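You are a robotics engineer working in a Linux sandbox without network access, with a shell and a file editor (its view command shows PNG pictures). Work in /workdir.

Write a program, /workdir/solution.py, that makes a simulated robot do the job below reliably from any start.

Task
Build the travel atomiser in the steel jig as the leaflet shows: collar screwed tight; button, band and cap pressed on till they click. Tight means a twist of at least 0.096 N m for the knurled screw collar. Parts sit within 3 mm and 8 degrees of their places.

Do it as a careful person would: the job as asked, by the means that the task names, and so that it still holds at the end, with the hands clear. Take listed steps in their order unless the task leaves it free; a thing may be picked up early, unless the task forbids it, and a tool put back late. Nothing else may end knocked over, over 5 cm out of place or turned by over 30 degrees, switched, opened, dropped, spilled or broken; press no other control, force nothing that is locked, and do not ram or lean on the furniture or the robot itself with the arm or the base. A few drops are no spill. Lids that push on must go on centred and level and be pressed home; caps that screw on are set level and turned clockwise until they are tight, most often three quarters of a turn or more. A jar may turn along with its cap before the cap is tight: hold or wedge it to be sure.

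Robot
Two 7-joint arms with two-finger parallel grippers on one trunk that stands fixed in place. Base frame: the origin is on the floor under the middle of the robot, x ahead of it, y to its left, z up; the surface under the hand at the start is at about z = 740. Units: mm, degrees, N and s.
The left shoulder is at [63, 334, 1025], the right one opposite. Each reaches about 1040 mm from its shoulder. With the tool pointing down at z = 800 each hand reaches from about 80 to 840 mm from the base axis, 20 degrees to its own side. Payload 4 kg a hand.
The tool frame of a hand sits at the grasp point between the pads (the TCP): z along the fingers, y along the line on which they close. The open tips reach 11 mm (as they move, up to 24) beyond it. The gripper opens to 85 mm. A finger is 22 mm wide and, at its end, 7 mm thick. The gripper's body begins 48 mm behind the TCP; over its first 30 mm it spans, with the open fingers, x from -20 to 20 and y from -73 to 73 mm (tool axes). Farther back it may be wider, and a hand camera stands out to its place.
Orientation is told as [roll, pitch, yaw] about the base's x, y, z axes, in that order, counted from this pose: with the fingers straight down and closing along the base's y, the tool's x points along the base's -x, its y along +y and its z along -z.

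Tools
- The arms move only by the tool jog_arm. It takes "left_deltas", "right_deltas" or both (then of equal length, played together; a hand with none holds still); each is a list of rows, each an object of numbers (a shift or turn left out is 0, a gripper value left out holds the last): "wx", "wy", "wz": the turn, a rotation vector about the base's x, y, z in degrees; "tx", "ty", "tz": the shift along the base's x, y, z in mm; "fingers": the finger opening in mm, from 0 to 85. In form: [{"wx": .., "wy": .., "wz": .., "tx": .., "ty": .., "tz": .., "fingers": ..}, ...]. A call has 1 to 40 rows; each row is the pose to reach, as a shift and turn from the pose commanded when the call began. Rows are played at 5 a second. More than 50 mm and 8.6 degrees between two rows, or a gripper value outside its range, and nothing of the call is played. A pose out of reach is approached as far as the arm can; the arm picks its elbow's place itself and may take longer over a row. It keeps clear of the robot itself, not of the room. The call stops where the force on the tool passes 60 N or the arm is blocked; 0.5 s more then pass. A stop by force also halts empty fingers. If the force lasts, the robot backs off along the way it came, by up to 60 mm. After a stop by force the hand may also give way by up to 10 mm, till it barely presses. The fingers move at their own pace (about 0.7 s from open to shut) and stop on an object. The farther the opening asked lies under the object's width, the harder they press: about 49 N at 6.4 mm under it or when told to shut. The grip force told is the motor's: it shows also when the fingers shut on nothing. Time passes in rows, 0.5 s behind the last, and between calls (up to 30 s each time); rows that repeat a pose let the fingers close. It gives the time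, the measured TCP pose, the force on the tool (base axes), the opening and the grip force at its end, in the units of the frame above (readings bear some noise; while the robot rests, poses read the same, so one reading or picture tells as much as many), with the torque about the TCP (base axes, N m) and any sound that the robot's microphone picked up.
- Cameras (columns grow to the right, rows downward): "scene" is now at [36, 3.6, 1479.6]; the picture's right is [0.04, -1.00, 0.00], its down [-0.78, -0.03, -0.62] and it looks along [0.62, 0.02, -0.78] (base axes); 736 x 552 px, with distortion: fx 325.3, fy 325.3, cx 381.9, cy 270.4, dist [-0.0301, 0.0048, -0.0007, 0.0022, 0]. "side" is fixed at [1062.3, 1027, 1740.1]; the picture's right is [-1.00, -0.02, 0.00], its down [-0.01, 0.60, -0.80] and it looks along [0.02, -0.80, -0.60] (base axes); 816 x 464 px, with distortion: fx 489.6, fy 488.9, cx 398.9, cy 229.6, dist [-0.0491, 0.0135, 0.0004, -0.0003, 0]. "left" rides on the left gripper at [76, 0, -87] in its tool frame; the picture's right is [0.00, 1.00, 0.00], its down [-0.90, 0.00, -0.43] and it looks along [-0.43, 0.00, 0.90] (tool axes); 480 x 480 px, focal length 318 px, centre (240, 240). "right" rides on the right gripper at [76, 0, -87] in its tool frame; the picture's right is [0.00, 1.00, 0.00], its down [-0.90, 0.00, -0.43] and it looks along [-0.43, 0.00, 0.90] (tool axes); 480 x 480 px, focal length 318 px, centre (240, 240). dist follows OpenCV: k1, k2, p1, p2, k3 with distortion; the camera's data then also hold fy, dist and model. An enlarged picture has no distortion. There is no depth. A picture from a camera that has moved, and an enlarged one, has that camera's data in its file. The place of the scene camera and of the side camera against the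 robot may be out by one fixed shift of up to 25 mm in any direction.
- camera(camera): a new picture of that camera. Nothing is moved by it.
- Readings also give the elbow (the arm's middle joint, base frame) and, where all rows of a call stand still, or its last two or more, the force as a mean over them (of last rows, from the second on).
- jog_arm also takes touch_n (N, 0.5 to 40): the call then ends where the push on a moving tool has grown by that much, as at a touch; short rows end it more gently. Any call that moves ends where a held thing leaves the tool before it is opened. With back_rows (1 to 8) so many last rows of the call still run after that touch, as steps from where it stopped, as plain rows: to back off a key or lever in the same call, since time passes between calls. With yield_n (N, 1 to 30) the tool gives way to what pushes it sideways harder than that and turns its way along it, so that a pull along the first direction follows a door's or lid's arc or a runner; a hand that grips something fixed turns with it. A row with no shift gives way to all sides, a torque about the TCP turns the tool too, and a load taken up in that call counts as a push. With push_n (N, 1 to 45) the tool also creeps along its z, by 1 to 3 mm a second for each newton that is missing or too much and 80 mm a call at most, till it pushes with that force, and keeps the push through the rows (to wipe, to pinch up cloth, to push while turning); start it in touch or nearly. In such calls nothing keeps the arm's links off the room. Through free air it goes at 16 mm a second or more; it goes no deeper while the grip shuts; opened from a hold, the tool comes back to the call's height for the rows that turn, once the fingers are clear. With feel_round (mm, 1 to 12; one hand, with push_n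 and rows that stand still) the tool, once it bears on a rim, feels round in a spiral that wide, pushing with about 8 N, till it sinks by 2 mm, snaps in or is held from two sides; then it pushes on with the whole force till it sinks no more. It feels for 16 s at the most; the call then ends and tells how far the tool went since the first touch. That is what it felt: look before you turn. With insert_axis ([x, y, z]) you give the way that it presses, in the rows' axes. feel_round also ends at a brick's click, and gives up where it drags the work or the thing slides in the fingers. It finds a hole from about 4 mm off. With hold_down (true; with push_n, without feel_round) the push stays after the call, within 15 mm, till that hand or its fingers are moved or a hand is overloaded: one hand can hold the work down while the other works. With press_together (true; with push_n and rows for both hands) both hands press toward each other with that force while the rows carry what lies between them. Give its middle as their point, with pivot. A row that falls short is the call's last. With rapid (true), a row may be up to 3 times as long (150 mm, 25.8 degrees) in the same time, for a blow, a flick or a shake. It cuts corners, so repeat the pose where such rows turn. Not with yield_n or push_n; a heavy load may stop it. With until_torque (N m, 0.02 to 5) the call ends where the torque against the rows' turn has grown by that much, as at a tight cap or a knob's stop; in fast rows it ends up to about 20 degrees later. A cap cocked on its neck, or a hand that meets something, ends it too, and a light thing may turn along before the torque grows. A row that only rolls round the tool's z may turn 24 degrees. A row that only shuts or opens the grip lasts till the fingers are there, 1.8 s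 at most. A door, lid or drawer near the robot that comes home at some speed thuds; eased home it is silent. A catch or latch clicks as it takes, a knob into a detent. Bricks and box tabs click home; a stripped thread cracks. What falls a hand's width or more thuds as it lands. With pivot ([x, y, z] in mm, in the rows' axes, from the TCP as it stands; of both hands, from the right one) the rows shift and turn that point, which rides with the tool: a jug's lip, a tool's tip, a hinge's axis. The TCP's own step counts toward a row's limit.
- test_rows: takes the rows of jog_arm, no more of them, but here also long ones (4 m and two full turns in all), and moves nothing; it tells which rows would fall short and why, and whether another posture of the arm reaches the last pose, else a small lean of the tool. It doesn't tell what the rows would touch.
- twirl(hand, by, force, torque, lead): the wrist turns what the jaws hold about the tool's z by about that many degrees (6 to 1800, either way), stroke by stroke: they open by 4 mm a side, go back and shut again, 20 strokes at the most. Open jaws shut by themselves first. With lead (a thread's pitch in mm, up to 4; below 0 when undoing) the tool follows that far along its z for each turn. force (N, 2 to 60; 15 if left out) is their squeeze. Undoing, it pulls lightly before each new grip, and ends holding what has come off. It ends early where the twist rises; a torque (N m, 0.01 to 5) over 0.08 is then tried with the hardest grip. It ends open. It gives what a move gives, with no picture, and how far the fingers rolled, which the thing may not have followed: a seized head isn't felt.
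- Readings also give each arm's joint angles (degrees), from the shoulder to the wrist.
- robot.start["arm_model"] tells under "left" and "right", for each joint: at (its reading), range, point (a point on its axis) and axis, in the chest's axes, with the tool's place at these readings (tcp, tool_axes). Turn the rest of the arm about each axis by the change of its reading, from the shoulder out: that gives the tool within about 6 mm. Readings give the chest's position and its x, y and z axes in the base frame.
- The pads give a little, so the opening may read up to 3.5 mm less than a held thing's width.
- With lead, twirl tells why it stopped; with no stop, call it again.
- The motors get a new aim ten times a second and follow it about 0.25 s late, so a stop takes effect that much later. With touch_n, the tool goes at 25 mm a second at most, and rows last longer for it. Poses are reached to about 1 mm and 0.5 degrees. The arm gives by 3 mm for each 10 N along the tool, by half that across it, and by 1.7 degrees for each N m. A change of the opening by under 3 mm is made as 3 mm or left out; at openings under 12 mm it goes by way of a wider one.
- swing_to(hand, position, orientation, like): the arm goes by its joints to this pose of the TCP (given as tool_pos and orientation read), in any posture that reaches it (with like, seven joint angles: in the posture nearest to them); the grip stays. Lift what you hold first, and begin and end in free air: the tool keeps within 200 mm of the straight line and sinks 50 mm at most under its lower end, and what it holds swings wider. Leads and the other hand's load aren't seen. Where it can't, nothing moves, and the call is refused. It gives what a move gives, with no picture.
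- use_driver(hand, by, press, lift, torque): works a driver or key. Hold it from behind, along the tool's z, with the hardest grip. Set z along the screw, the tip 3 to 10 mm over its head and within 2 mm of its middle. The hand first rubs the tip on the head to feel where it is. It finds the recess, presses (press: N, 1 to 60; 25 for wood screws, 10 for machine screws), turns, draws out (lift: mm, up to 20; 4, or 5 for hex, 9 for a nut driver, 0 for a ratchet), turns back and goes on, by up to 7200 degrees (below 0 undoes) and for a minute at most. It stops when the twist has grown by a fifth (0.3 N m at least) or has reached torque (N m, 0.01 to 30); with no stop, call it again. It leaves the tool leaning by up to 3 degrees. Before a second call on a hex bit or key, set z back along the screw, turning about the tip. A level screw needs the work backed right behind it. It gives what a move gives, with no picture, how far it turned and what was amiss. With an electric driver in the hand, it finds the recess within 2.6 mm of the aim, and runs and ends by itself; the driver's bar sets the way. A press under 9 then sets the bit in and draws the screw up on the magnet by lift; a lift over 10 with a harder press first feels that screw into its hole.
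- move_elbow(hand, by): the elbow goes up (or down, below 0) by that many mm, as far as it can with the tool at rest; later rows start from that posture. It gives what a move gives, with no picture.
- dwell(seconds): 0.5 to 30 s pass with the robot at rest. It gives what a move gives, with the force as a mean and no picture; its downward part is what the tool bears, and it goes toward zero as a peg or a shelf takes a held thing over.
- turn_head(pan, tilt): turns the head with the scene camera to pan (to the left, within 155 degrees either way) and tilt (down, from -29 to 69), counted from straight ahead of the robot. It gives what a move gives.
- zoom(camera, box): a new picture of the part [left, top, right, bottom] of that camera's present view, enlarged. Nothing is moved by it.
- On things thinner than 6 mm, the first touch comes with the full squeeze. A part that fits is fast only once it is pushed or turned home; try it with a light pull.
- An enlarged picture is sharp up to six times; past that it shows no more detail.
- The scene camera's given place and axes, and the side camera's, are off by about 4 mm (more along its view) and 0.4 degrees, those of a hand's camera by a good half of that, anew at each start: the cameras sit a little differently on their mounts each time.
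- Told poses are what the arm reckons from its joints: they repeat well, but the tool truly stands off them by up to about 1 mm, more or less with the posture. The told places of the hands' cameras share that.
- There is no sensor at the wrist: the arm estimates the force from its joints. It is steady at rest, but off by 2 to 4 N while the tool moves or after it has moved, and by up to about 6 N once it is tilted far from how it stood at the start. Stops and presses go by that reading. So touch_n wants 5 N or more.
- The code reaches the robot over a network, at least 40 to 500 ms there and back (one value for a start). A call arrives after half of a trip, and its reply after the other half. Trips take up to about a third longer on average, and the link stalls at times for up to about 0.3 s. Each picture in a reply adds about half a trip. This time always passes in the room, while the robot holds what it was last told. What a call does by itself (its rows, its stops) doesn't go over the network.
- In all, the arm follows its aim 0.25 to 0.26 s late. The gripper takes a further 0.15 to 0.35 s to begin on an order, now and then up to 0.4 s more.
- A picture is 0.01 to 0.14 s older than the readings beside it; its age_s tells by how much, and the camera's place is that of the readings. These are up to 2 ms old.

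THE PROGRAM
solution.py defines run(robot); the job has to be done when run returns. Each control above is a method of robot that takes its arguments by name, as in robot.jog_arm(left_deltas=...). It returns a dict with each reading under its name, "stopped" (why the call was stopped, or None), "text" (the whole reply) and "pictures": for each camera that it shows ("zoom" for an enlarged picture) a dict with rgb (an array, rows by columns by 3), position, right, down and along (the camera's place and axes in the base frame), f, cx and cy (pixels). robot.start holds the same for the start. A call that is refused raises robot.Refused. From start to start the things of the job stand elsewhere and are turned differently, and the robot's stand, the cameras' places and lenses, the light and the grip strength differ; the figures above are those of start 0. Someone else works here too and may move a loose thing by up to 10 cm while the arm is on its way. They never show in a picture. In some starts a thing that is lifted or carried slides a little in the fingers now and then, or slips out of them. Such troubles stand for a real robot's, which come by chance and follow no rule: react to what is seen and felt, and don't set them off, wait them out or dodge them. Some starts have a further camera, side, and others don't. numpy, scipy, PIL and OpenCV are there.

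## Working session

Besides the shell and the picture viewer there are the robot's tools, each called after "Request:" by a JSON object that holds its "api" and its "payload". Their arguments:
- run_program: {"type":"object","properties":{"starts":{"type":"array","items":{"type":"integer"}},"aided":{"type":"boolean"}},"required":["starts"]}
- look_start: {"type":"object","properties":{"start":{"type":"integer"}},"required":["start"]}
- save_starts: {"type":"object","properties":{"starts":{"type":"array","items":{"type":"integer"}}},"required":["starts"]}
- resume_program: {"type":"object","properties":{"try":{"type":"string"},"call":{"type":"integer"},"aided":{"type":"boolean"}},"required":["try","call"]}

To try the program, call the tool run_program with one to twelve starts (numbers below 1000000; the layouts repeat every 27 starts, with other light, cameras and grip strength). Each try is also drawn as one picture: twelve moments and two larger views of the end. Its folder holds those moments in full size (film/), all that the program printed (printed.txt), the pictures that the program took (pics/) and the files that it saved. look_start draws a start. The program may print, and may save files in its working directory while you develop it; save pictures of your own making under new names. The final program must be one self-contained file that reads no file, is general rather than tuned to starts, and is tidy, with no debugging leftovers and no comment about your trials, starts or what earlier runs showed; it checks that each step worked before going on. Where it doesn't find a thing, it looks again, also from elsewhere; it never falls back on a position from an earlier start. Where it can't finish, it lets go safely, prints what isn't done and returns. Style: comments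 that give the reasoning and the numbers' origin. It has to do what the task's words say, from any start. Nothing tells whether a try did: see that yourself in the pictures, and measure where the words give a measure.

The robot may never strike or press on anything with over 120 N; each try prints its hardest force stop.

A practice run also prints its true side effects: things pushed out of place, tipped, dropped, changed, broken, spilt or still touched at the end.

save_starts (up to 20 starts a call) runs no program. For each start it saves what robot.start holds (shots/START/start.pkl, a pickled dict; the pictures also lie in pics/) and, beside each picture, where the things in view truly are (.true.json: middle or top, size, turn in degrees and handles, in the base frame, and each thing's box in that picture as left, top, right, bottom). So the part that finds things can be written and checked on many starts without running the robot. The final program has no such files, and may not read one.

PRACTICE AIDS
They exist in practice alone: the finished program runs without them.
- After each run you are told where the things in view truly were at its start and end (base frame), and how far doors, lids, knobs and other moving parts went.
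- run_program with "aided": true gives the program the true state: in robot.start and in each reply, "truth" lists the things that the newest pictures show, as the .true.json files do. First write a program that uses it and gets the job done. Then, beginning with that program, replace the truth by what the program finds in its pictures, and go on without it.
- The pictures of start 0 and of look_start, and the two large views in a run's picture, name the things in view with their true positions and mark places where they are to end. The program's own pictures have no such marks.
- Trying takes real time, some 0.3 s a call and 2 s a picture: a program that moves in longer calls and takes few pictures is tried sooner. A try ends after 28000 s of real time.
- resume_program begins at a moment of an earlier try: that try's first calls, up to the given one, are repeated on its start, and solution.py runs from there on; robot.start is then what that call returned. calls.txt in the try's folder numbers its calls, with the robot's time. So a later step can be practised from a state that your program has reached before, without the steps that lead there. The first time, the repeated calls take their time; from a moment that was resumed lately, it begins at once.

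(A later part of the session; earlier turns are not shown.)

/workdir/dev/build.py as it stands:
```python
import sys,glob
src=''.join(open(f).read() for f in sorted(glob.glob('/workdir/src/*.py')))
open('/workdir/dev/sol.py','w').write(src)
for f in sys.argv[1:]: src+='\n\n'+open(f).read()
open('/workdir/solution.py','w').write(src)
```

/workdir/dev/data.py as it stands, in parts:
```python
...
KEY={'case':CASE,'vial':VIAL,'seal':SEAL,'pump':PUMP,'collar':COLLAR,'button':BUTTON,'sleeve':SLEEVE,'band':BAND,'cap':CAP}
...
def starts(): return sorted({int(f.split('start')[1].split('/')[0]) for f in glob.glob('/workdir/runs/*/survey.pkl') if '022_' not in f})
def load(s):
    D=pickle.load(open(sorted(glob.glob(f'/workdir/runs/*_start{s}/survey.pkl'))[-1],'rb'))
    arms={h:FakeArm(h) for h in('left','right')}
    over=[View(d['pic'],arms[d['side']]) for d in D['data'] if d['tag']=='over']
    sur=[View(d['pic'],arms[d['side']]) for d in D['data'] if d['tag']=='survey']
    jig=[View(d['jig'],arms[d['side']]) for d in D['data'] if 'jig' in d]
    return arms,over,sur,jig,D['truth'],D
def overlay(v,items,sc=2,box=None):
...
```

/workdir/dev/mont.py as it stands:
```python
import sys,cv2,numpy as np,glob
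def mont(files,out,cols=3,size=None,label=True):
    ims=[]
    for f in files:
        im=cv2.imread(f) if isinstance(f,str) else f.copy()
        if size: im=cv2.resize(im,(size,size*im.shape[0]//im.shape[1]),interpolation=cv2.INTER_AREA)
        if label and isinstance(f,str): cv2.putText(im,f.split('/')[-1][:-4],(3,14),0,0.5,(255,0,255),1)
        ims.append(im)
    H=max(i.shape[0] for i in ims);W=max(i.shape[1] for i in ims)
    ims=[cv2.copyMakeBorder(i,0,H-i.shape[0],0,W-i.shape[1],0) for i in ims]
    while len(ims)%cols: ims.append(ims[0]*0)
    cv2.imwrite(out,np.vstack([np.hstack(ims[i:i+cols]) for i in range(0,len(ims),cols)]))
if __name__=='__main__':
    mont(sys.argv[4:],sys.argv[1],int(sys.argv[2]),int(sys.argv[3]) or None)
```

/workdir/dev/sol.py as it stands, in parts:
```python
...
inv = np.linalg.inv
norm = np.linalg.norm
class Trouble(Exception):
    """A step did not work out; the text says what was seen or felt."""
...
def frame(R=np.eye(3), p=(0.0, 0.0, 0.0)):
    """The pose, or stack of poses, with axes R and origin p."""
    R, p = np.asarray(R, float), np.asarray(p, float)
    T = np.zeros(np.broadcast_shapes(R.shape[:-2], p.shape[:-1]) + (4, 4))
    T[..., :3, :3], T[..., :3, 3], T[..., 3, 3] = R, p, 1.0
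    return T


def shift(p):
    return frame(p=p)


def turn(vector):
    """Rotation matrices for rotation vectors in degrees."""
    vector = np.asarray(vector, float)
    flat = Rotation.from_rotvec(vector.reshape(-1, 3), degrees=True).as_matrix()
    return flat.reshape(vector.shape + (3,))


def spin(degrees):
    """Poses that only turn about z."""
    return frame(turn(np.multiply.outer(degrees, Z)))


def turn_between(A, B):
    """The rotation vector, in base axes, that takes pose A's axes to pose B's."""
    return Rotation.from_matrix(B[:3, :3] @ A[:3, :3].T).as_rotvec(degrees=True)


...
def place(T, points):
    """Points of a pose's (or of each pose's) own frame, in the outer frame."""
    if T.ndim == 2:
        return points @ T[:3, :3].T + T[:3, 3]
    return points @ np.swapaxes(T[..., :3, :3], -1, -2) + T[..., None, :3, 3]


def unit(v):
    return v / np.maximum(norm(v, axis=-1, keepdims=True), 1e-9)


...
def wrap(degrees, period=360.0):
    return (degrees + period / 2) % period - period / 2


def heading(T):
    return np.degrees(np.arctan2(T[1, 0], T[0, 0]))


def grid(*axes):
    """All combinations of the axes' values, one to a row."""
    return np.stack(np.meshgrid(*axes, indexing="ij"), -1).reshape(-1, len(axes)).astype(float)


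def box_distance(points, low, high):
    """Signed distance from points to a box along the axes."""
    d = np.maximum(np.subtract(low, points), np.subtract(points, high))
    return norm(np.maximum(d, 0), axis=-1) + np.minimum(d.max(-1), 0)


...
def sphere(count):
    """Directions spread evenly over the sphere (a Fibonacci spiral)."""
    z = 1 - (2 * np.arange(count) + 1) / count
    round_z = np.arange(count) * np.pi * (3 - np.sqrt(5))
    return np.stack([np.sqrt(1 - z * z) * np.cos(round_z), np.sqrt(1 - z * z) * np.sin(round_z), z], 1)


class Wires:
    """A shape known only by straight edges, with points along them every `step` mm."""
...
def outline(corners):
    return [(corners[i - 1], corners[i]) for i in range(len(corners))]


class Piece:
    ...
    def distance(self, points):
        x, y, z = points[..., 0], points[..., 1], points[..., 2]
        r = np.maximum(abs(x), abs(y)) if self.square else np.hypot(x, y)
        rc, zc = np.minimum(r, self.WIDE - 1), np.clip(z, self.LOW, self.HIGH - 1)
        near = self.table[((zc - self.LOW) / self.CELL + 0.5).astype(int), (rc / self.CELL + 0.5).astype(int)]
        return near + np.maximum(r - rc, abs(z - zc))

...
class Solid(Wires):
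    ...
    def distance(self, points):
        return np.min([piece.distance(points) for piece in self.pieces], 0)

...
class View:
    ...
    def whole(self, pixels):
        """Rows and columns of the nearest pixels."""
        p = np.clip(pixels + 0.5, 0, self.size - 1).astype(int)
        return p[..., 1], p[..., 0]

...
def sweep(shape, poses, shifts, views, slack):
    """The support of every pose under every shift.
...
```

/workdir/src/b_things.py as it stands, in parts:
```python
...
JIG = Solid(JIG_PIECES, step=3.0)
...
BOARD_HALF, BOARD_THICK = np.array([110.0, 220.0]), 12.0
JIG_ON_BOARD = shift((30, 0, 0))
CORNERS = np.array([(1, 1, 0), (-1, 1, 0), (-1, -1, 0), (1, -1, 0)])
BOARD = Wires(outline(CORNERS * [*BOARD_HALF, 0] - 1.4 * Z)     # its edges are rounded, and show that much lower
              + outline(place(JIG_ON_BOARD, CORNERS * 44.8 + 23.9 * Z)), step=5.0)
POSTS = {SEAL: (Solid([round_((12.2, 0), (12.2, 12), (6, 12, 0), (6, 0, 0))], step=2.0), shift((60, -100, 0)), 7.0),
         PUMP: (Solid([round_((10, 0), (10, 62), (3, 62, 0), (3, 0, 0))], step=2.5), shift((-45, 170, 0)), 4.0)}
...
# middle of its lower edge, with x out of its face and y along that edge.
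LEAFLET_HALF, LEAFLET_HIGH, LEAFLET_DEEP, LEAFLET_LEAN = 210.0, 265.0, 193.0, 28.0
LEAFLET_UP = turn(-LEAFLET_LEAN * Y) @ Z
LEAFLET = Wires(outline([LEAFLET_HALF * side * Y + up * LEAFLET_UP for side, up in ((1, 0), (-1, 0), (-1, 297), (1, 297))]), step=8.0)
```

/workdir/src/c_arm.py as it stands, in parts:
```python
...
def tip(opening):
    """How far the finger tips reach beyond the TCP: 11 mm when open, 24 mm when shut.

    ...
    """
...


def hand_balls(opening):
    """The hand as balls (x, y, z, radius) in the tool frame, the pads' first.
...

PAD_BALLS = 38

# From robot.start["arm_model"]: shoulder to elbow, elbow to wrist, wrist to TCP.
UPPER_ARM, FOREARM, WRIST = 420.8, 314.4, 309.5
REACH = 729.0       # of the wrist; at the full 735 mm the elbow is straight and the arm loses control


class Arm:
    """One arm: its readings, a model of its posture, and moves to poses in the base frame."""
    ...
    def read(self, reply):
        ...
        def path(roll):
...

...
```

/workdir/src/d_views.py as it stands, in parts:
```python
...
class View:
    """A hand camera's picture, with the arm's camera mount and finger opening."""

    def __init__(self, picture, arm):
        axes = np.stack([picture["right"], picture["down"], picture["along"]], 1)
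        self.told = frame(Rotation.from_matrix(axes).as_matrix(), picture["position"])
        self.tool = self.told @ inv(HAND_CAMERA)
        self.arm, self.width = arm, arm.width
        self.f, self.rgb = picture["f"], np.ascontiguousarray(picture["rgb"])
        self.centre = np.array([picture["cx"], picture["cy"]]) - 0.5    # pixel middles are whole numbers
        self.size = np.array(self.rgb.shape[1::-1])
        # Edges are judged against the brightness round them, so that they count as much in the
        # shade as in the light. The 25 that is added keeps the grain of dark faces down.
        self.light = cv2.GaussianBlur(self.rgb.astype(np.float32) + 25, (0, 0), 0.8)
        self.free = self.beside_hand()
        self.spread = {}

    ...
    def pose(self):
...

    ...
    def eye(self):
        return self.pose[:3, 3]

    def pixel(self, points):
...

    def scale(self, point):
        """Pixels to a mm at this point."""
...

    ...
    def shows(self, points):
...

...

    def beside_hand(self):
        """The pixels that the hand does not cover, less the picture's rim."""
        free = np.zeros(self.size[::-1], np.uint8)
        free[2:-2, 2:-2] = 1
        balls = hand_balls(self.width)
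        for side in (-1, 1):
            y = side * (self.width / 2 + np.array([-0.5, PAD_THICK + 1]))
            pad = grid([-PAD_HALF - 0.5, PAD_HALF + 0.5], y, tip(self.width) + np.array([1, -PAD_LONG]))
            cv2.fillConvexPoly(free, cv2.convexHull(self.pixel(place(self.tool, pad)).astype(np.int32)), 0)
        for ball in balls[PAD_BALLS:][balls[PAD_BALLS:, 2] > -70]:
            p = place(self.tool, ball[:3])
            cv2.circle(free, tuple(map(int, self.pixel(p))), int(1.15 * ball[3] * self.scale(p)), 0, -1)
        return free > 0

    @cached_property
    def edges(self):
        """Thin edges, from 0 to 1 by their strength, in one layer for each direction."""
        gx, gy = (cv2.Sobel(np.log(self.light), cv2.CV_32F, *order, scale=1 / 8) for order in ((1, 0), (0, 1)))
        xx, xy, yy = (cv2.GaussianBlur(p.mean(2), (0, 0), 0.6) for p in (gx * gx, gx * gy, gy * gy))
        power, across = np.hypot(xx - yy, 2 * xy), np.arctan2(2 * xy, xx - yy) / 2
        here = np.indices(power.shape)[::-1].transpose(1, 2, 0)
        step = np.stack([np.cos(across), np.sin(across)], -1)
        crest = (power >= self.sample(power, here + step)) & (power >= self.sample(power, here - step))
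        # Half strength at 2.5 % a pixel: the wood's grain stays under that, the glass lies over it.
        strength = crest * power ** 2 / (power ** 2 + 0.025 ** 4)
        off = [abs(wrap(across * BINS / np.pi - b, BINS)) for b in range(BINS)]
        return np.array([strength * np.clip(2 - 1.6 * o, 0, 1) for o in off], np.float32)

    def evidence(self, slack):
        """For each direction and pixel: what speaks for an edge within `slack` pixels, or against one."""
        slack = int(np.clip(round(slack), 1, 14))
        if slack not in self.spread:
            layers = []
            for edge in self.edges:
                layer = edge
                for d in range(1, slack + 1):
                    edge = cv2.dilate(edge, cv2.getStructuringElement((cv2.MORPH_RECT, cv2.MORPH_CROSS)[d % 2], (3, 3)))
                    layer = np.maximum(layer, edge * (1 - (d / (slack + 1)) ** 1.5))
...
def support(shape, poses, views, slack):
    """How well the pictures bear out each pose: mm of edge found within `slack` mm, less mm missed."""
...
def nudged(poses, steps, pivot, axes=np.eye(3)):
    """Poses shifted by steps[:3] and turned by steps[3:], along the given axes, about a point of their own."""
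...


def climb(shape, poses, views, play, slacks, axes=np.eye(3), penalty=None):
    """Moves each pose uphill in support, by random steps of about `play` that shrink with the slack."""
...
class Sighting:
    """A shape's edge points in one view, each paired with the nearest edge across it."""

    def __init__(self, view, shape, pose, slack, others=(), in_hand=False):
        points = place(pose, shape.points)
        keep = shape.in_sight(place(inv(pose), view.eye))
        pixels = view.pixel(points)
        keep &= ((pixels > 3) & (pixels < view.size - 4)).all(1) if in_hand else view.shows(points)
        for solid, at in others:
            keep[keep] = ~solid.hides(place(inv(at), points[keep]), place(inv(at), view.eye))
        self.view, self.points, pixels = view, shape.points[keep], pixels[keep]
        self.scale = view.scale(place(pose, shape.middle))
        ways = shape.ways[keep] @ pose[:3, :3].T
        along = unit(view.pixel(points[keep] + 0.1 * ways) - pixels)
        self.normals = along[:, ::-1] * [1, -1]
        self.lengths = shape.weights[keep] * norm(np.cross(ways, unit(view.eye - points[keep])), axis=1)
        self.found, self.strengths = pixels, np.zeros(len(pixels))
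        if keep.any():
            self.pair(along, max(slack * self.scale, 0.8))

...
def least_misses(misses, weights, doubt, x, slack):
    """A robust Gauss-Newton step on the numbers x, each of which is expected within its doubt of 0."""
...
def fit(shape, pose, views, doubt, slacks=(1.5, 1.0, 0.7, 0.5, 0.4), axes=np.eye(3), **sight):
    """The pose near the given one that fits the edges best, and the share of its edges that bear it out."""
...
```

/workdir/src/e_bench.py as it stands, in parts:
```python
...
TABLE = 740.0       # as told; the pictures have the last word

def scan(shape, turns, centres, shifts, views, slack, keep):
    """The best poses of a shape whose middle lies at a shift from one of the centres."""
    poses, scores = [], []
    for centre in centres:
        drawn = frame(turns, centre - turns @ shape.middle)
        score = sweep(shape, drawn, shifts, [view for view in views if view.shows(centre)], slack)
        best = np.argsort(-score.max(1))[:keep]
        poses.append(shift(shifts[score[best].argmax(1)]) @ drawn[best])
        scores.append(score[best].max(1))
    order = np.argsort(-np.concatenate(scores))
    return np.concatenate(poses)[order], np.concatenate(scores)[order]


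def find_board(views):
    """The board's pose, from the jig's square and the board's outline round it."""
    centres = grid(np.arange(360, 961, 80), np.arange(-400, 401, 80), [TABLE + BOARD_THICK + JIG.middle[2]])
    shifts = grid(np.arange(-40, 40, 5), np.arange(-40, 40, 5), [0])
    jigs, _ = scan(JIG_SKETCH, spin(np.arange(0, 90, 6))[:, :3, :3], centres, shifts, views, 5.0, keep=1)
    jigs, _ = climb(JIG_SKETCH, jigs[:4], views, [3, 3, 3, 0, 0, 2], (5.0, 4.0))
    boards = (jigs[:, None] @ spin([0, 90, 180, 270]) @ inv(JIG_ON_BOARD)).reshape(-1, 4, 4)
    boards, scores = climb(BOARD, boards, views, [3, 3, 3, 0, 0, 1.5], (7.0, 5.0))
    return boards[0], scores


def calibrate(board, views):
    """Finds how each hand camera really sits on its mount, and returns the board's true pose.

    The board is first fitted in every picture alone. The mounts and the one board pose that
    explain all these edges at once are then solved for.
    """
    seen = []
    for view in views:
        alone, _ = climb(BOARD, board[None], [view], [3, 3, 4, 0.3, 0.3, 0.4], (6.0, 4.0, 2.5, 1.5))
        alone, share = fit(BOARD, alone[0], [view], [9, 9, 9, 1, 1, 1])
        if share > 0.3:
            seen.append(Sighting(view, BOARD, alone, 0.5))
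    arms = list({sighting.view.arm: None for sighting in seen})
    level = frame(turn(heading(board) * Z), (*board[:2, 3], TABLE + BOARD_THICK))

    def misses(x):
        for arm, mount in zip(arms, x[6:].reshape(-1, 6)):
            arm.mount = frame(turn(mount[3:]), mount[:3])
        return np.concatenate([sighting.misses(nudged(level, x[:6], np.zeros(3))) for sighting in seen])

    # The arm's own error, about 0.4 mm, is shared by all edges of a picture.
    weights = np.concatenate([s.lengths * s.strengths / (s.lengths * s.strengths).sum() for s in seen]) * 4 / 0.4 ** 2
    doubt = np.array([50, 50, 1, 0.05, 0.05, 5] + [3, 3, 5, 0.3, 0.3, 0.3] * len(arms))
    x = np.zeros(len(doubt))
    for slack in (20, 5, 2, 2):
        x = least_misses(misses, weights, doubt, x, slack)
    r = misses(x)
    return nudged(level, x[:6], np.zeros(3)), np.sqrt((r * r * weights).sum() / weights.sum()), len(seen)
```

```bash
cd /workdir && python - <<'E'
s=open('src/c_arm.py').read()
s=s.replace('''PAD_BALLS = 38
''','''PAD_BALLS = 38

# The edges of the wide open pads that the hand's own camera sees, measured in its pictures.
PADS = Wires([np.multiply(edge, (1, side, 1)) for side in (1, -1) for edge in (
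    [(11.25, 44.2, 5.8), (11.25, 44.2, -26.7)], [(11.25, 49.35, 6.8), (11.25, 49.35, -26.7)],
    [(11.25, 44.9, 7.8), (11.25, 48.6, 7.8)], [(11.25, 44.9, -27.9), (11.25, 48.6, -27.9)],
    [(7, 42.6, 10.95), (-7, 42.6, 10.95)], [(-10.4, 42.6, 3.8), (-10.4, 42.6, -26.7)])], step=1.5)
''')
open('src/c_arm.py','w').write(s)
s=open('src/d_views.py').read()
s=s.replace('''    """A hand camera's picture, with the arm's camera mount and finger opening."""

    def __init__(self, picture, arm):
''','''    """A hand camera's picture. What the hand covers is left out, unless `with_hand` is set."""

    def __init__(self, picture, arm, with_hand=False):
''')
s=s.replace('''self.arm, self.width = arm, arm.width
''','''self.arm, self.width, self.with_hand = arm, arm.width, with_hand
''')
s=s.replace('''        self.free = self.beside_hand()
''','')
a=s.index('    def beside_hand'); b=s.index('    @cached_property\n    def edges')
s=s[:a]+'''    @cached_property
    def free(self):
        """The pixels that count: not those of the hand, nor of the picture's rim."""
        free = np.zeros(self.size[::-1], np.uint8)
        free[2:-2, 2:-2] = 1
        if not self.with_hand:
            for side in (-1, 1):
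                finger = grid([-12, 12], side * (self.width / 2 + np.array([-0.7, 13])), tip(self.width) + np.array([0, -48]))
                cv2.fillConvexPoly(free, cv2.convexHull(self.pixel(place(self.tool, finger)).astype(np.int32)), 0)
            balls = hand_balls(self.width)[PAD_BALLS:]
            for ball in balls[(balls[:, 2] > -70) & (balls[:, 3] > 7)]:
                p = place(self.tool, ball[:3])
                cv2.circle(free, tuple(map(int, self.pixel(p))), int(1.2 * ball[3] * self.scale(p)), 0, -1)
        return free > 0

'''+s[b:]
s=s.replace('''others=(), in_hand=False):''','others=()):')
s=s.replace('''        keep &= ((pixels > 3) & (pixels < view.size - 4)).all(1) if in_hand else view.shows(points)
''','''        keep &= view.shows(points)
''')
open('src/d_views.py','w').write(s)
s=open('src/e_bench.py').read()
a=s.index('def calibrate')
s=s[:a]+'''def find_pads(view):
    """Sets the camera's place on its hand by the open pads, and returns their edges."""
    shifts = grid(np.arange(-7, 7.1, 1.0), np.arange(-7, 7.1, 1.0), np.arange(-10, 10.1, 1.5))
    tried = view.tool @ shift(shifts)
    pads, share = fit(PADS, tried[support(PADS, tried, [view], 1.2).argmax()], [view], [5, 5, 5, 0, 0, 0], (0.8, 0.5, 0.3))
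    if share < 0.7:
        raise Trouble(f"the {view.arm.side} camera does not show its open fingers")
    seen = Sighting(view, PADS, pads, 0.3)
    view.arm.mount = inv(view.told) @ view.tool @ inv(pads) @ view.pose
    return seen


def calibrate(board, views, pads):
    """Finds how each hand camera really sits on its mount, and returns the board's true pose.

    The board is first fitted in every picture alone. The mounts and the one board pose that
    explain all these edges, and those of the pads, are then solved for.
    """
    seen = []
    for view in views:
        alone, _ = climb(BOARD, board[None], [view], [2, 2, 2, 0.3, 0.3, 0.4], (5.0, 3.0, 1.5))
        alone, share = fit(BOARD, alone[0], [view], [9, 9, 9, 1, 1, 1])
        if share > 0.4:
            seen.append(Sighting(view, BOARD, alone, 0.5))
    level = frame(turn(heading(board) * Z), (*board[:2, 3], TABLE + BOARD_THICK))

    def misses(x):
        for sighting, mount in zip(pads, x[6:].reshape(-1, 6)):
            sighting.view.arm.mount = frame(turn(mount[3:]), mount[:3])
        return np.concatenate([sighting.misses(nudged(level, x[:6], np.zeros(3))) for sighting in seen]
                              + [sighting.misses(sighting.view.tool) for sighting in pads])

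    # A picture's edges share the arm's own error, about 0.4 mm, and count as four readings.
    # The pads' edges are free of it.
    weights = np.concatenate([4 * s.lengths * s.strengths / (s.lengths @ s.strengths) / error ** 2
                              for group, error in ((seen, 0.4), (pads, 0.05)) for s in group])
    doubt = np.array([50, 50, 4, 0.05, 0.05, 5] + [3, 3, 5, 0.3, 0.3, 0.3] * len(pads))
    x = np.zeros(len(doubt))
    for slack in (20, 5, 2, 2):
        x = least_misses(misses, weights, doubt, x, slack)
    misses(x)
    return nudged(level, x[:6], np.zeros(3))


def find_leaflet(board, views):
    """The leaflet's pose: it stands on the table, near a long side of the board and facing it."""
    x, y, yaw, side = grid(np.arange(-280, -109, 8), np.arange(-200, 201, 10), np.arange(-24, 25, 2), [0, 180]).T
    tried = board @ spin(side) @ frame(turn(np.outer(yaw, Z)), np.stack([x, y, np.full_like(x, -BOARD_THICK)], 1))
    scores = np.concatenate([support(LEAFLET, chunk, views, 8.0) for chunk in np.array_split(tried, 20)])
    poses, scores = climb(LEAFLET, tried[np.argsort(-scores)[:20]], views, [5, 6, 0, 0, 0, 1], (8.0, 5.0, 3.0, 2.0))
    return poses[0], scores
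'''
open('src/e_bench.py','w').write(s)
s=open('dev/data.py').read()
s+='''def pads_of(arms,D):
    return [find_pads(View(next(d for d in D['data'] if d['side']==h)['pic'],arms[h],True)) for h in arms]
'''
open('dev/data.py','w').write(s)
E
python dev/build.py; cat > tmp/a.py <<'E'
import sys; sys.path.insert(0,'/workdir/dev')
from data import *
out={}; ims=[]
for s in starts():
    arms,over,sur,jig,truth,D=load(s)
    t=time.time(); pads=pads_of(arms,D); B,sc=find_board(over); t1=time.time()-t
    B=calibrate(B,over+sur,pads); t2=time.time()-t-t1
    L,sc=find_leaflet(B,over); t3=time.time()-t-t1-t2
    L2,sh=fit(LEAFLET,L,over+sur,[9,9,9,1,3,1],(3,2,1,.7),axes=L[:3,:3])
    print(s,'%.1f %.1f %.1f'%(t1,t2,t3),B[:3,3]-np.r_[truth['board']['centre'][:2],752],'%.2f'%heading(B),[a.mount[:3,3] for a in arms.values()])
    print('    ',place(inv(L),np.array(truth['leaflet']['centre'])),'%.1f'%wrap(heading(L)-truth['leaflet']['yaw']+90),sc[[0,1,5,10]].round(),place(inv(L),L2[:3,3]),turn_between(np.eye(4),inv(L)@L2),sh)
    out[s]=(B,{h:a.mount for h,a in arms.items()},L)
    if s in (7,8): 
        for v in sur[:2]:
            im=overlay(v,[(LEAFLET,L),(BOARD,B)]); im[cv2.resize(v.free.astype(np.uint8),None,fx=2,fy=2)==0,2]=120; ims.append(im)
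pickle.dump(out,open('tmp/cal.pkl','wb')); mont(ims,'tmp/m.png',2,size=800)
E
python tmp/a.py
```

```text
0 1.3 0.8 1.8 [-0.62  1.12 -1.44] 0.12 [array([1.88, 1.28, 4.62]), array([-1.05,  0.74, -0.65])]
     [-94.24   0.66 134.41] -0.3 [667. 667. 666. 665.] [1.08 0.93 6.02] [ 0.24 -1.5   0.02] 0.9933601171514648
1 0.7 0.6 1.7 [-0.13 -0.45 -1.29] -0.02 [array([-0.34,  0.18, -4.11]), array([-1.01, -1.51, -3.97])]
     [-95.17   0.25 134.26] 0.2 [631. 631. 628. 627.] [0.87 0.38 6.26] [ 0.06 -2.08 -0.01] 0.9761669399075104
2 0.8 0.7 1.7 [-0.1   2.1  -0.96] 0.18 [array([ 2.59, -1.63, -3.95]), array([ 1.91,  0.13, -4.55])]
     [-94.65  -0.95 133.97] 0.2 [655. 655. 654. 651.] [1.89 0.13 6.63] [ 0.08 -1.69 -0.05] 0.962507706567709
3 0.8 0.7 1.7 [ 0.78  1.64 -0.97] -0.06 [array([-0.76,  2.41,  0.72]), array([-0.89, -1.75, -2.98])]
     [-96.35  -2.24 134.02] -0.1 [597. 597. 596. 592.] [ 0.9  -0.44  5.99] [ 0.02 -2.14 -0.09] 0.9817493019956605
7 0.8 0.7 1.7 [-0.41  0.05 -1.01] 0.05 [array([-1.09, -0.91,  0.78]), array([ 0.99,  0.36, -1.34])]
     [-94.04   0.49 134.03] -0.5 [614. 613. 612. 610.] [1.21 0.53 6.73] [ 0.02 -1.83  0.04] 0.871975044051392
8 0.8 0.7 1.7 [ 0.24  2.27 -0.76] -179.79 [array([-0.6 ,  0.57, -5.8 ]), array([0.05, 0.71, 4.46])]
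     [-94.34   2.34 133.72] 0.5 [446. 445. 442. 381.] [2.22 0.46 7.37] [-0.3  -2.81  0.32] 0.8153056141171843
11 0.8 0.7 1.7 [ 0.88  0.54 -1.21] 0.04 [array([-0.18, -0.11,  1.33]), array([ 0.91, -0.75,  0.66])]
     [-97.1    1.11 134.26] 0.6 [702. 702. 699. 698.] [0.61 0.54 6.65] [ 0.24 -1.32 -0.21] 0.9495958650187497
12 0.8 0.7 1.8 [-0.09 -0.37 -0.75] -0.06 [array([ 1.76, -0.38,  2.61]), array([2.46, 0.39, 3.18])]
     [-95.22  -0.06 133.78] -0.2 [672. 671. 670. 669.] [ 0.52 -0.19  6.4 ] [-0.02 -2.06  0.03] 0.9724123990242224
15 0.8 0.7 1.7 [ 1.14 -0.24 -0.96] -0.23 [array([-1.37, -1.3 , -1.53]), array([ 1.38,  0.82, -0.84])]
     [-97.43   0.31 133.95] -0.1 [687. 687. 686. 390.] [0.24 0.92 6.17] [ 0.03 -2.28 -0.09] 0.9629185506676894
18 0.9 0.7 1.8 [ 0.43 -1.12 -0.77] 180.00 [array([ 0.94,  0.25, -2.25]), array([-0.39,  0.94,  0.82])]
     [-93.84  -1.21 133.8 ] 0.3 [485. 483. 482. 480.] [2.31 0.26 5.86] [-0.12 -1.61  0.  ] 0.9248255573117128
24 0.8 0.7 1.8 [-0.79 -0.11 -1.26] -180.00 [array([ 0.23,  0.04, -1.23]), array([-0.17, -0.1 , -0.84])]
     [-94.42   0.19 134.33] -0.3 [500. 500. 499. 498.] [1.39 0.72 4.15] [ 0.53 -1.76 -0.33] 0.9567555490334086
```

View /workdir/tmp/m.png

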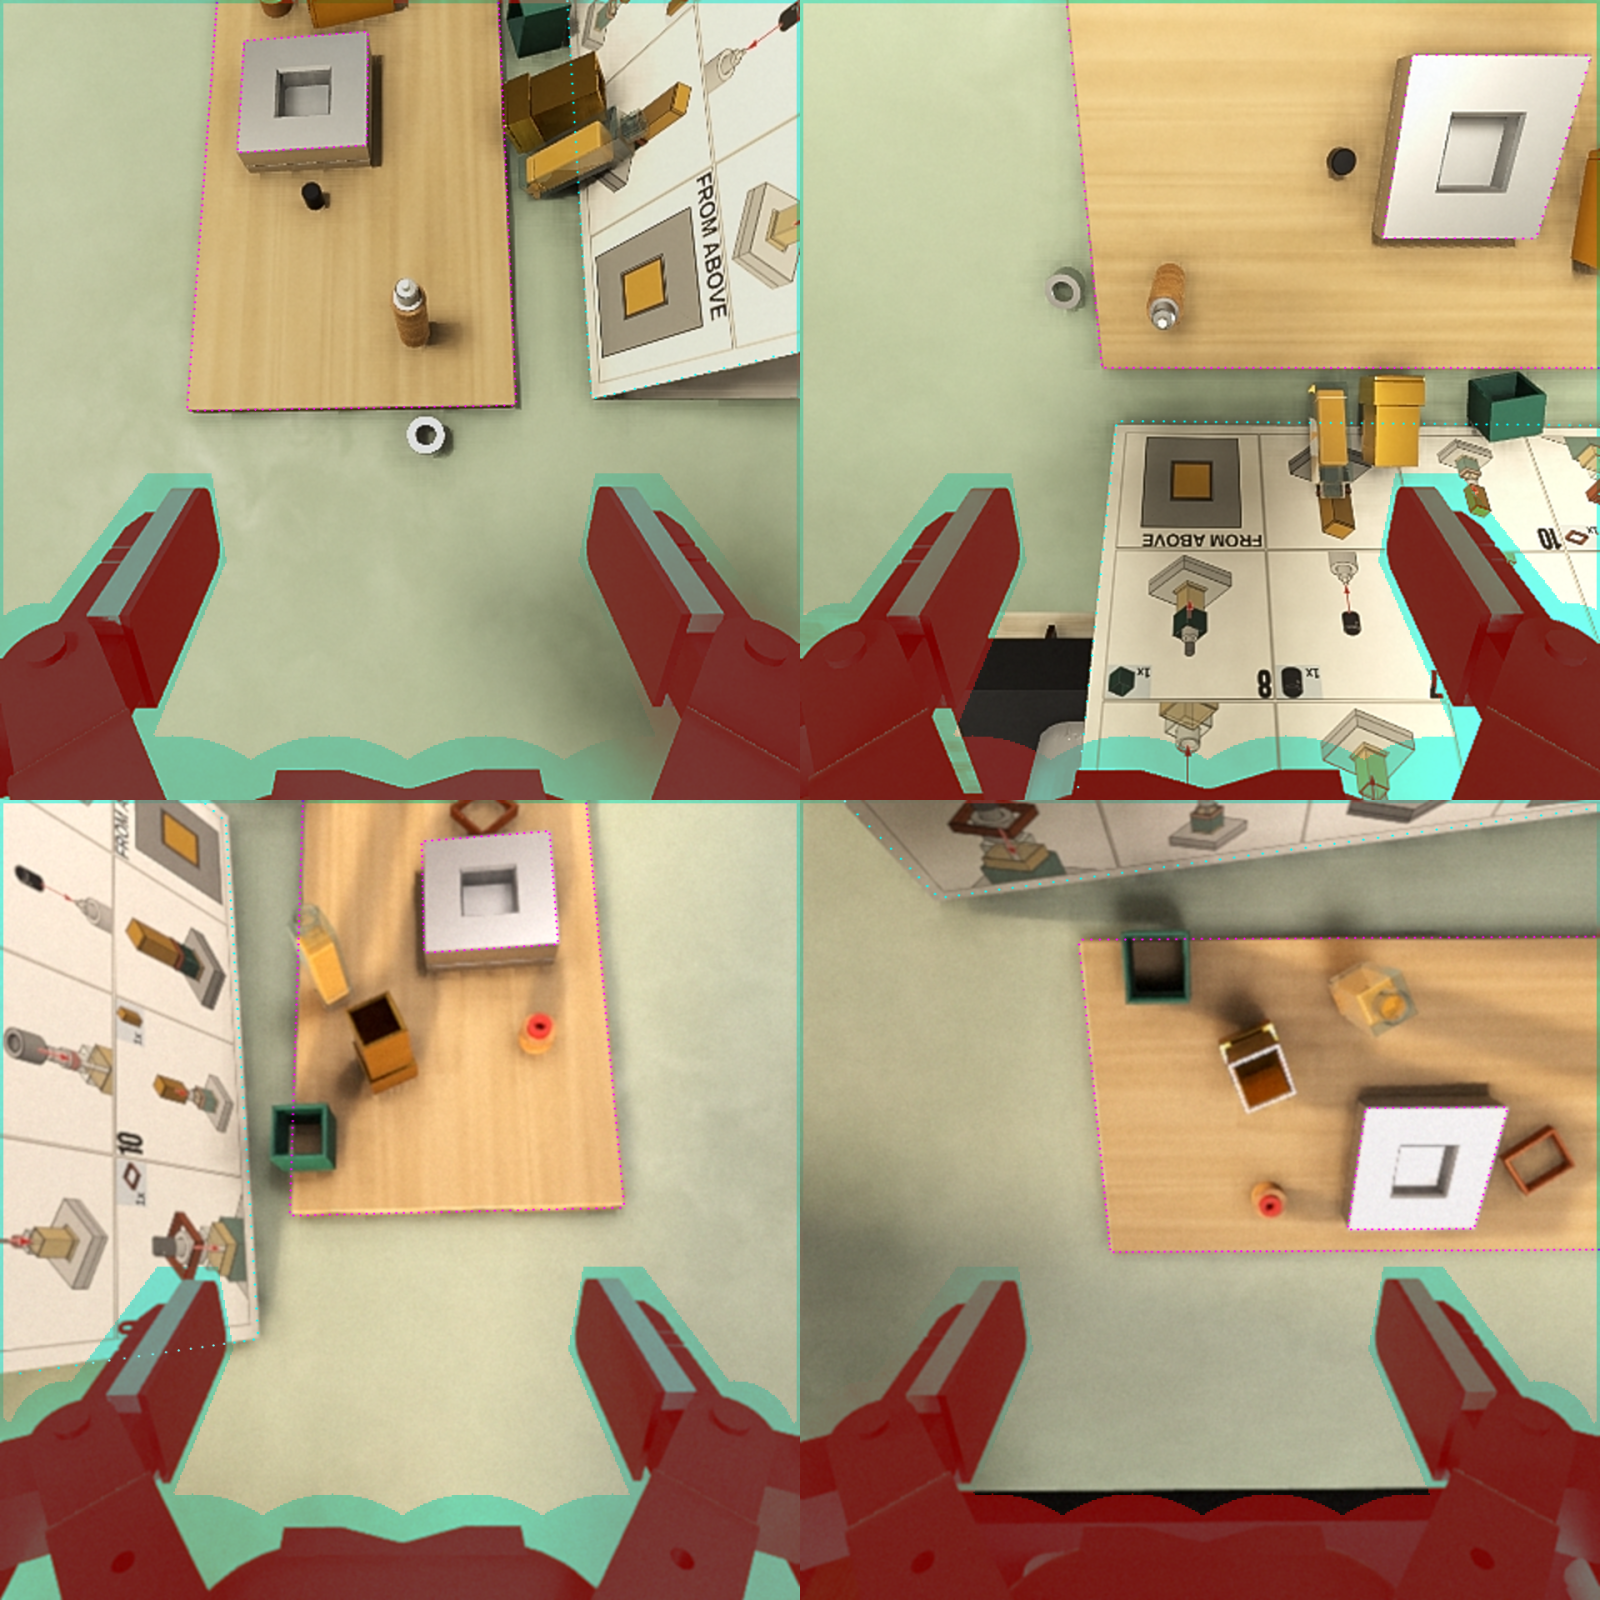

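```bash
cd /workdir && python - <<'E'
s=open('src/b_things.py').read()
a=s.index('LEAFLET_HALF, LEAFLET_HIGH')
s=s[:a]+'''LEAFLET_HALF, LEAFLET_HIGH, LEAFLET_DEEP, LEAFLET_FOOT = 210.0, 266.0, 196.0, 6.5 * Z
LEAFLET_OUT, _, LEAFLET_UP = turn(-30 * Y).T
LEAFLET = Wires(outline([LEAFLET_FOOT + LEAFLET_HALF * side * Y + up * LEAFLET_UP
                         for side, up in ((1, 0), (-1, 0), (-1, 297), (1, 297))]), step=8.0)
'''
open('src/b_things.py','w').write(s)
s=open('src/e_bench.py').read()
a=s.index('def scan'); b=s.index('def find_board')
s=s[:a]+'''def scan(shape, poses, centres, shifts, views, slack, keep):
    """The best of the given poses round each centre, each under its best shift, and their support."""
    found, scores = [], []
    for centre in centres:
        drawn = shift(centre) @ poses
        score = sweep(shape, drawn, shifts, [view for view in views if view.shows(centre)], slack)
        best = np.argsort(-score.max(1))[:keep]
        found.append(shift(shifts[score[best].argmax(1)]) @ drawn[best])
        scores.append(score[best].max(1))
    order = np.argsort(-np.concatenate(scores))
    return np.concatenate(found)[order], np.concatenate(scores)[order]


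'''+s[b:]
s=s.replace('[TABLE + BOARD_THICK + JIG.middle[2]])','[TABLE + BOARD_THICK])').replace('spin(np.arange(0, 90, 6))[:, :3, :3]','spin(np.arange(0, 90, 6))')
s=s.replace('return boards[0], scores','return boards[0], scores[0]').replace('return poses[0], scores','return poses[0], scores[0]')
s+='''

class Bench:
    """Where everything is, as far as it has been seen."""

    def __init__(self, board, leaflet):
        self.board, self.leaflet = board, leaflet
        self.loose = {}     # the poses of the parts that lie about

    @property
    def jig(self):
        return self.board @ JIG_ON_BOARD

    def fixtures(self):
        return [(JIG, self.jig)] + [(post, self.board @ at) for post, at, _ in POSTS.values()]

    def ground(self, points):
        """The height of the table, the board or the jig under each point."""
        on_board = (abs(place(inv(self.board), points)[..., :2]) < BOARD_HALF).all(-1)
        on_jig = (abs(place(inv(self.jig), points)[..., :2]) < JIG.half).all(-1)
        return self.board[2, 3] + BOARD_THICK * (on_board - 1.0) + JIG.top * on_jig

    def to_leaflet(self, points):
        q = place(inv(self.leaflet), points)
        return np.maximum((q - LEAFLET_FOOT) @ LEAFLET_OUT,
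                          box_distance(q, (-LEAFLET_DEEP, -LEAFLET_HALF, -50), (0, LEAFLET_HALF, LEAFLET_HIGH)))

    def to_ground(self, points):
        q = place(inv(self.board), points)
        return np.minimum(q[..., 2] + BOARD_THICK, box_distance(q, (*-BOARD_HALF, -50), (*BOARD_HALF, 0)))

    def to_fixed(self, points):
        """The distance from points to what does not move in the job."""
        return np.min([self.to_ground(points), self.to_leaflet(points)]
                      + [solid.distance(place(inv(at), points)) for solid, at in self.fixtures()], 0)

    def unrest(self, shape, poses):
        """How far each pose floats over what could bear it, or is sunk into it."""
        return abs(self.to_fixed(place(poses, shape.hull)).min(-1))

    def busy_places(self, views):
        """Places on the ground, 40 mm apart, round which the pictures show edges of no known thing."""
        points = place(self.board, grid(np.arange(-275, 280, 10), np.arange(-475, 480, 10), [0]))
        points[:, 2] = self.ground(points) + 12
        busy, seen = np.zeros((2, len(points)))
        for view in views:
            known = np.zeros(view.size[::-1], np.uint8)
            rim = [place(self.board, CORNERS * [*BOARD_HALF, 0] - down * Z) for down in (0, BOARD_THICK)]
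            cv2.polylines(known, [view.pixel(corners).astype(np.int32) for corners in rim], True, 1, 7)
            for solid, at in [(JIG, self.jig)] + [(part.solid, at) for part, at in self.loose.items()]:
                cover = cv2.convexHull(view.pixel(place(at, solid.hull)).astype(np.int32))
                cv2.fillConvexPoly(known, cover, 1)
                cv2.polylines(known, [cover], True, 1, 5)
            window = int(36 * view.scale(points[len(points) // 2])) | 1
            edge = cv2.blur(view.edges.max(0) ** 2 * view.free * (known == 0), (window, window)) * window
            shown = view.shows(points)
            busy += shown * np.minimum(edge[view.whole(view.pixel(points))], 0.6)
            seen += shown
        busy = (busy / np.maximum(seen, 2) > 0.45) & (self.to_leaflet(points) > 3)
        cells = np.unique(np.floor(points[busy, :2] / 40), axis=0)
        return np.c_[(cells + 0.5) * 40, np.full(len(cells), self.board[2, 3])], points[busy]


def attitudes(part, level):
    """Poses of a part on the ground at the origin: the level ones, or all, about 14 degrees apart."""
    shape = part.sketch
    if level:
        axes = np.vstack([[Z, -Z], turn(np.outer(np.arange(0, 360, 8), Z)) @ X])
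    else:
        axes = sphere(200)
    if part.either_way_up:
        axes = axes[axes @ [1e-3, 1e-4, 1] > 0]
    poses = []
    for axis in axes:
        side = unit(np.cross(Z, axis)) if abs(axis[2]) < 1 else Y
        rolls = np.arange(0, 90, 9 if level else 15) if shape.square and not (level and axis[2] == 0) else [0]
        poses += list(frame(np.stack([np.cross(side, axis), side, axis], 1)) @ spin(rolls))
    poses = np.array(poses)
    middles, lowest = place(poses, shape.middle[None])[:, 0], place(poses, shape.hull)[..., 2].min(1)
    return shift(-np.c_[middles[:, :2], lowest]) @ poses


def guesses(bench, part, places, views, level):
    """The likeliest poses of a part round the given places, with their support."""
    shape = part.sketch
    around = grid([-40, 0, 40], [-40, 0, 40], [0])
    centres = [(*p[:2], z) for p in places for z in np.unique(bench.ground(p + around))]
    shifts = grid(np.arange(-20, 20, 3), np.arange(-20, 20, 3), [0])
    poses, scores = scan(shape, attitudes(part, level), np.array(centres), shifts, views, 3.0, keep=3)
    poses = poses[bench.unrest(shape, poses) < 6][:24]

    def floating(poses):
        return 15 * np.maximum(bench.unrest(shape, poses) - 1.5, 0) ** 2

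    poses, scores = climb(shape, poses, views, [1.5, 1.5, 1.5, 4, 4, 4], (3.0, 2.0, 1.2), penalty=floating)
    return poses, scores
'''
open('src/e_bench.py','w').write(s)
E
python dev/build.py; cat > tmp/c.py <<'E'
import sys; sys.path.insert(0,'/workdir/dev')
from data import *
out={}; ims=[]
for s in starts():
    arms,over,sur,jig,truth,D=load(s)
    pads=pads_of(arms,D); B,sc=find_board(over); B=calibrate(B,over+sur,pads); L,sc=find_leaflet(B,over)
    out[s]=(B,{h:a.mount for h,a in arms.items()},L)
    b=Bench(B,L); t=time.time(); pl,pts=b.busy_places(over+sur)
    print(s,len(pl),'%.2f'%(time.time()-t),sc,{k:int(norm(pts[:,:2]-truth[k]['centre'][:2],axis=1).min()) for k in KEY if k in truth})
    im=np.full((560,900,3),255,np.uint8); f=lambda p:(int(450-p[1]),int(950-p[0]))
    cv2.polylines(im,[np.array([f(p) for p in place(B,CORNERS*[110,220,0])])],True,(0,0,0))
    for p in pts: cv2.circle(im,f(p),3,(200,100,0),-1)
    for k in KEY:
        if k in truth: cv2.putText(im,k,f(truth[k]['centre']),0,.6,(0,0,255),2)
    ims.append(im)
pickle.dump(out,open('tmp/cal.pkl','wb')); mont(ims,'tmp/m.png',3,size=600)
E
python tmp/c.py
```

```text
0 63 0.01 703.0424855692099 {'case': 3, 'vial': 4, 'seal': 5, 'pump': 4, 'collar': 6, 'button': 1, 'sleeve': 2, 'band': 4, 'cap': 3}
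1 75 0.01 664.0749311910585 {'case': 5, 'vial': 4, 'seal': 6, 'pump': 4, 'collar': 3, 'button': 2, 'sleeve': 2, 'band': 6, 'cap': 3}
2 66 0.01 671.0927760918311 {'case': 3, 'vial': 2, 'seal': 5, 'pump': 3, 'collar': 2, 'button': 4, 'sleeve': 4, 'band': 4, 'cap': 3}
3 66 0.01 633.7262422901802 {'case': 3, 'vial': 3, 'seal': 5, 'pump': 3, 'collar': 3, 'button': 5, 'sleeve': 4, 'band': 1, 'cap': 4}
7 66 0.01 640.8280541875768 {'case': 4, 'vial': 4, 'seal': 6, 'pump': 5, 'collar': 5, 'button': 4, 'sleeve': 2, 'band': 4, 'cap': 2}
8 86 0.01 485.4853268547366 {'case': 1, 'vial': 2, 'seal': 5, 'pump': 2, 'collar': 5, 'button': 5, 'sleeve': 5, 'band': 5, 'cap': 6}
11 73 0.01 692.8173179107032 {'case': 5, 'vial': 4, 'seal': 5, 'pump': 4, 'collar': 4, 'button': 4, 'sleeve': 2, 'band': 4, 'cap': 5}
12 67 0.01 697.2879128080131 {'case': 6, 'vial': 5, 'seal': 6, 'pump': 4, 'collar': 3, 'button': 1, 'sleeve': 5, 'band': 4, 'cap': 3}
15 76 0.01 721.8621756310622 {'case': 3, 'vial': 4, 'seal': 6, 'pump': 5, 'collar': 2, 'button': 2, 'sleeve': 4, 'band': 5, 'cap': 3}
18 61 0.01 503.37621518828877 {'case': 6, 'vial': 1, 'seal': 5, 'pump': 3, 'collar': 3, 'button': 4, 'sleeve': 2, 'band': 3, 'cap': 2}
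24 73 0.01 505.4446002843856 {'case': 6, 'vial': 5, 'seal': 6, 'pump': 4, 'collar': 3, 'button': 5, 'sleeve': 6, 'band': 4, 'cap': 5}
```

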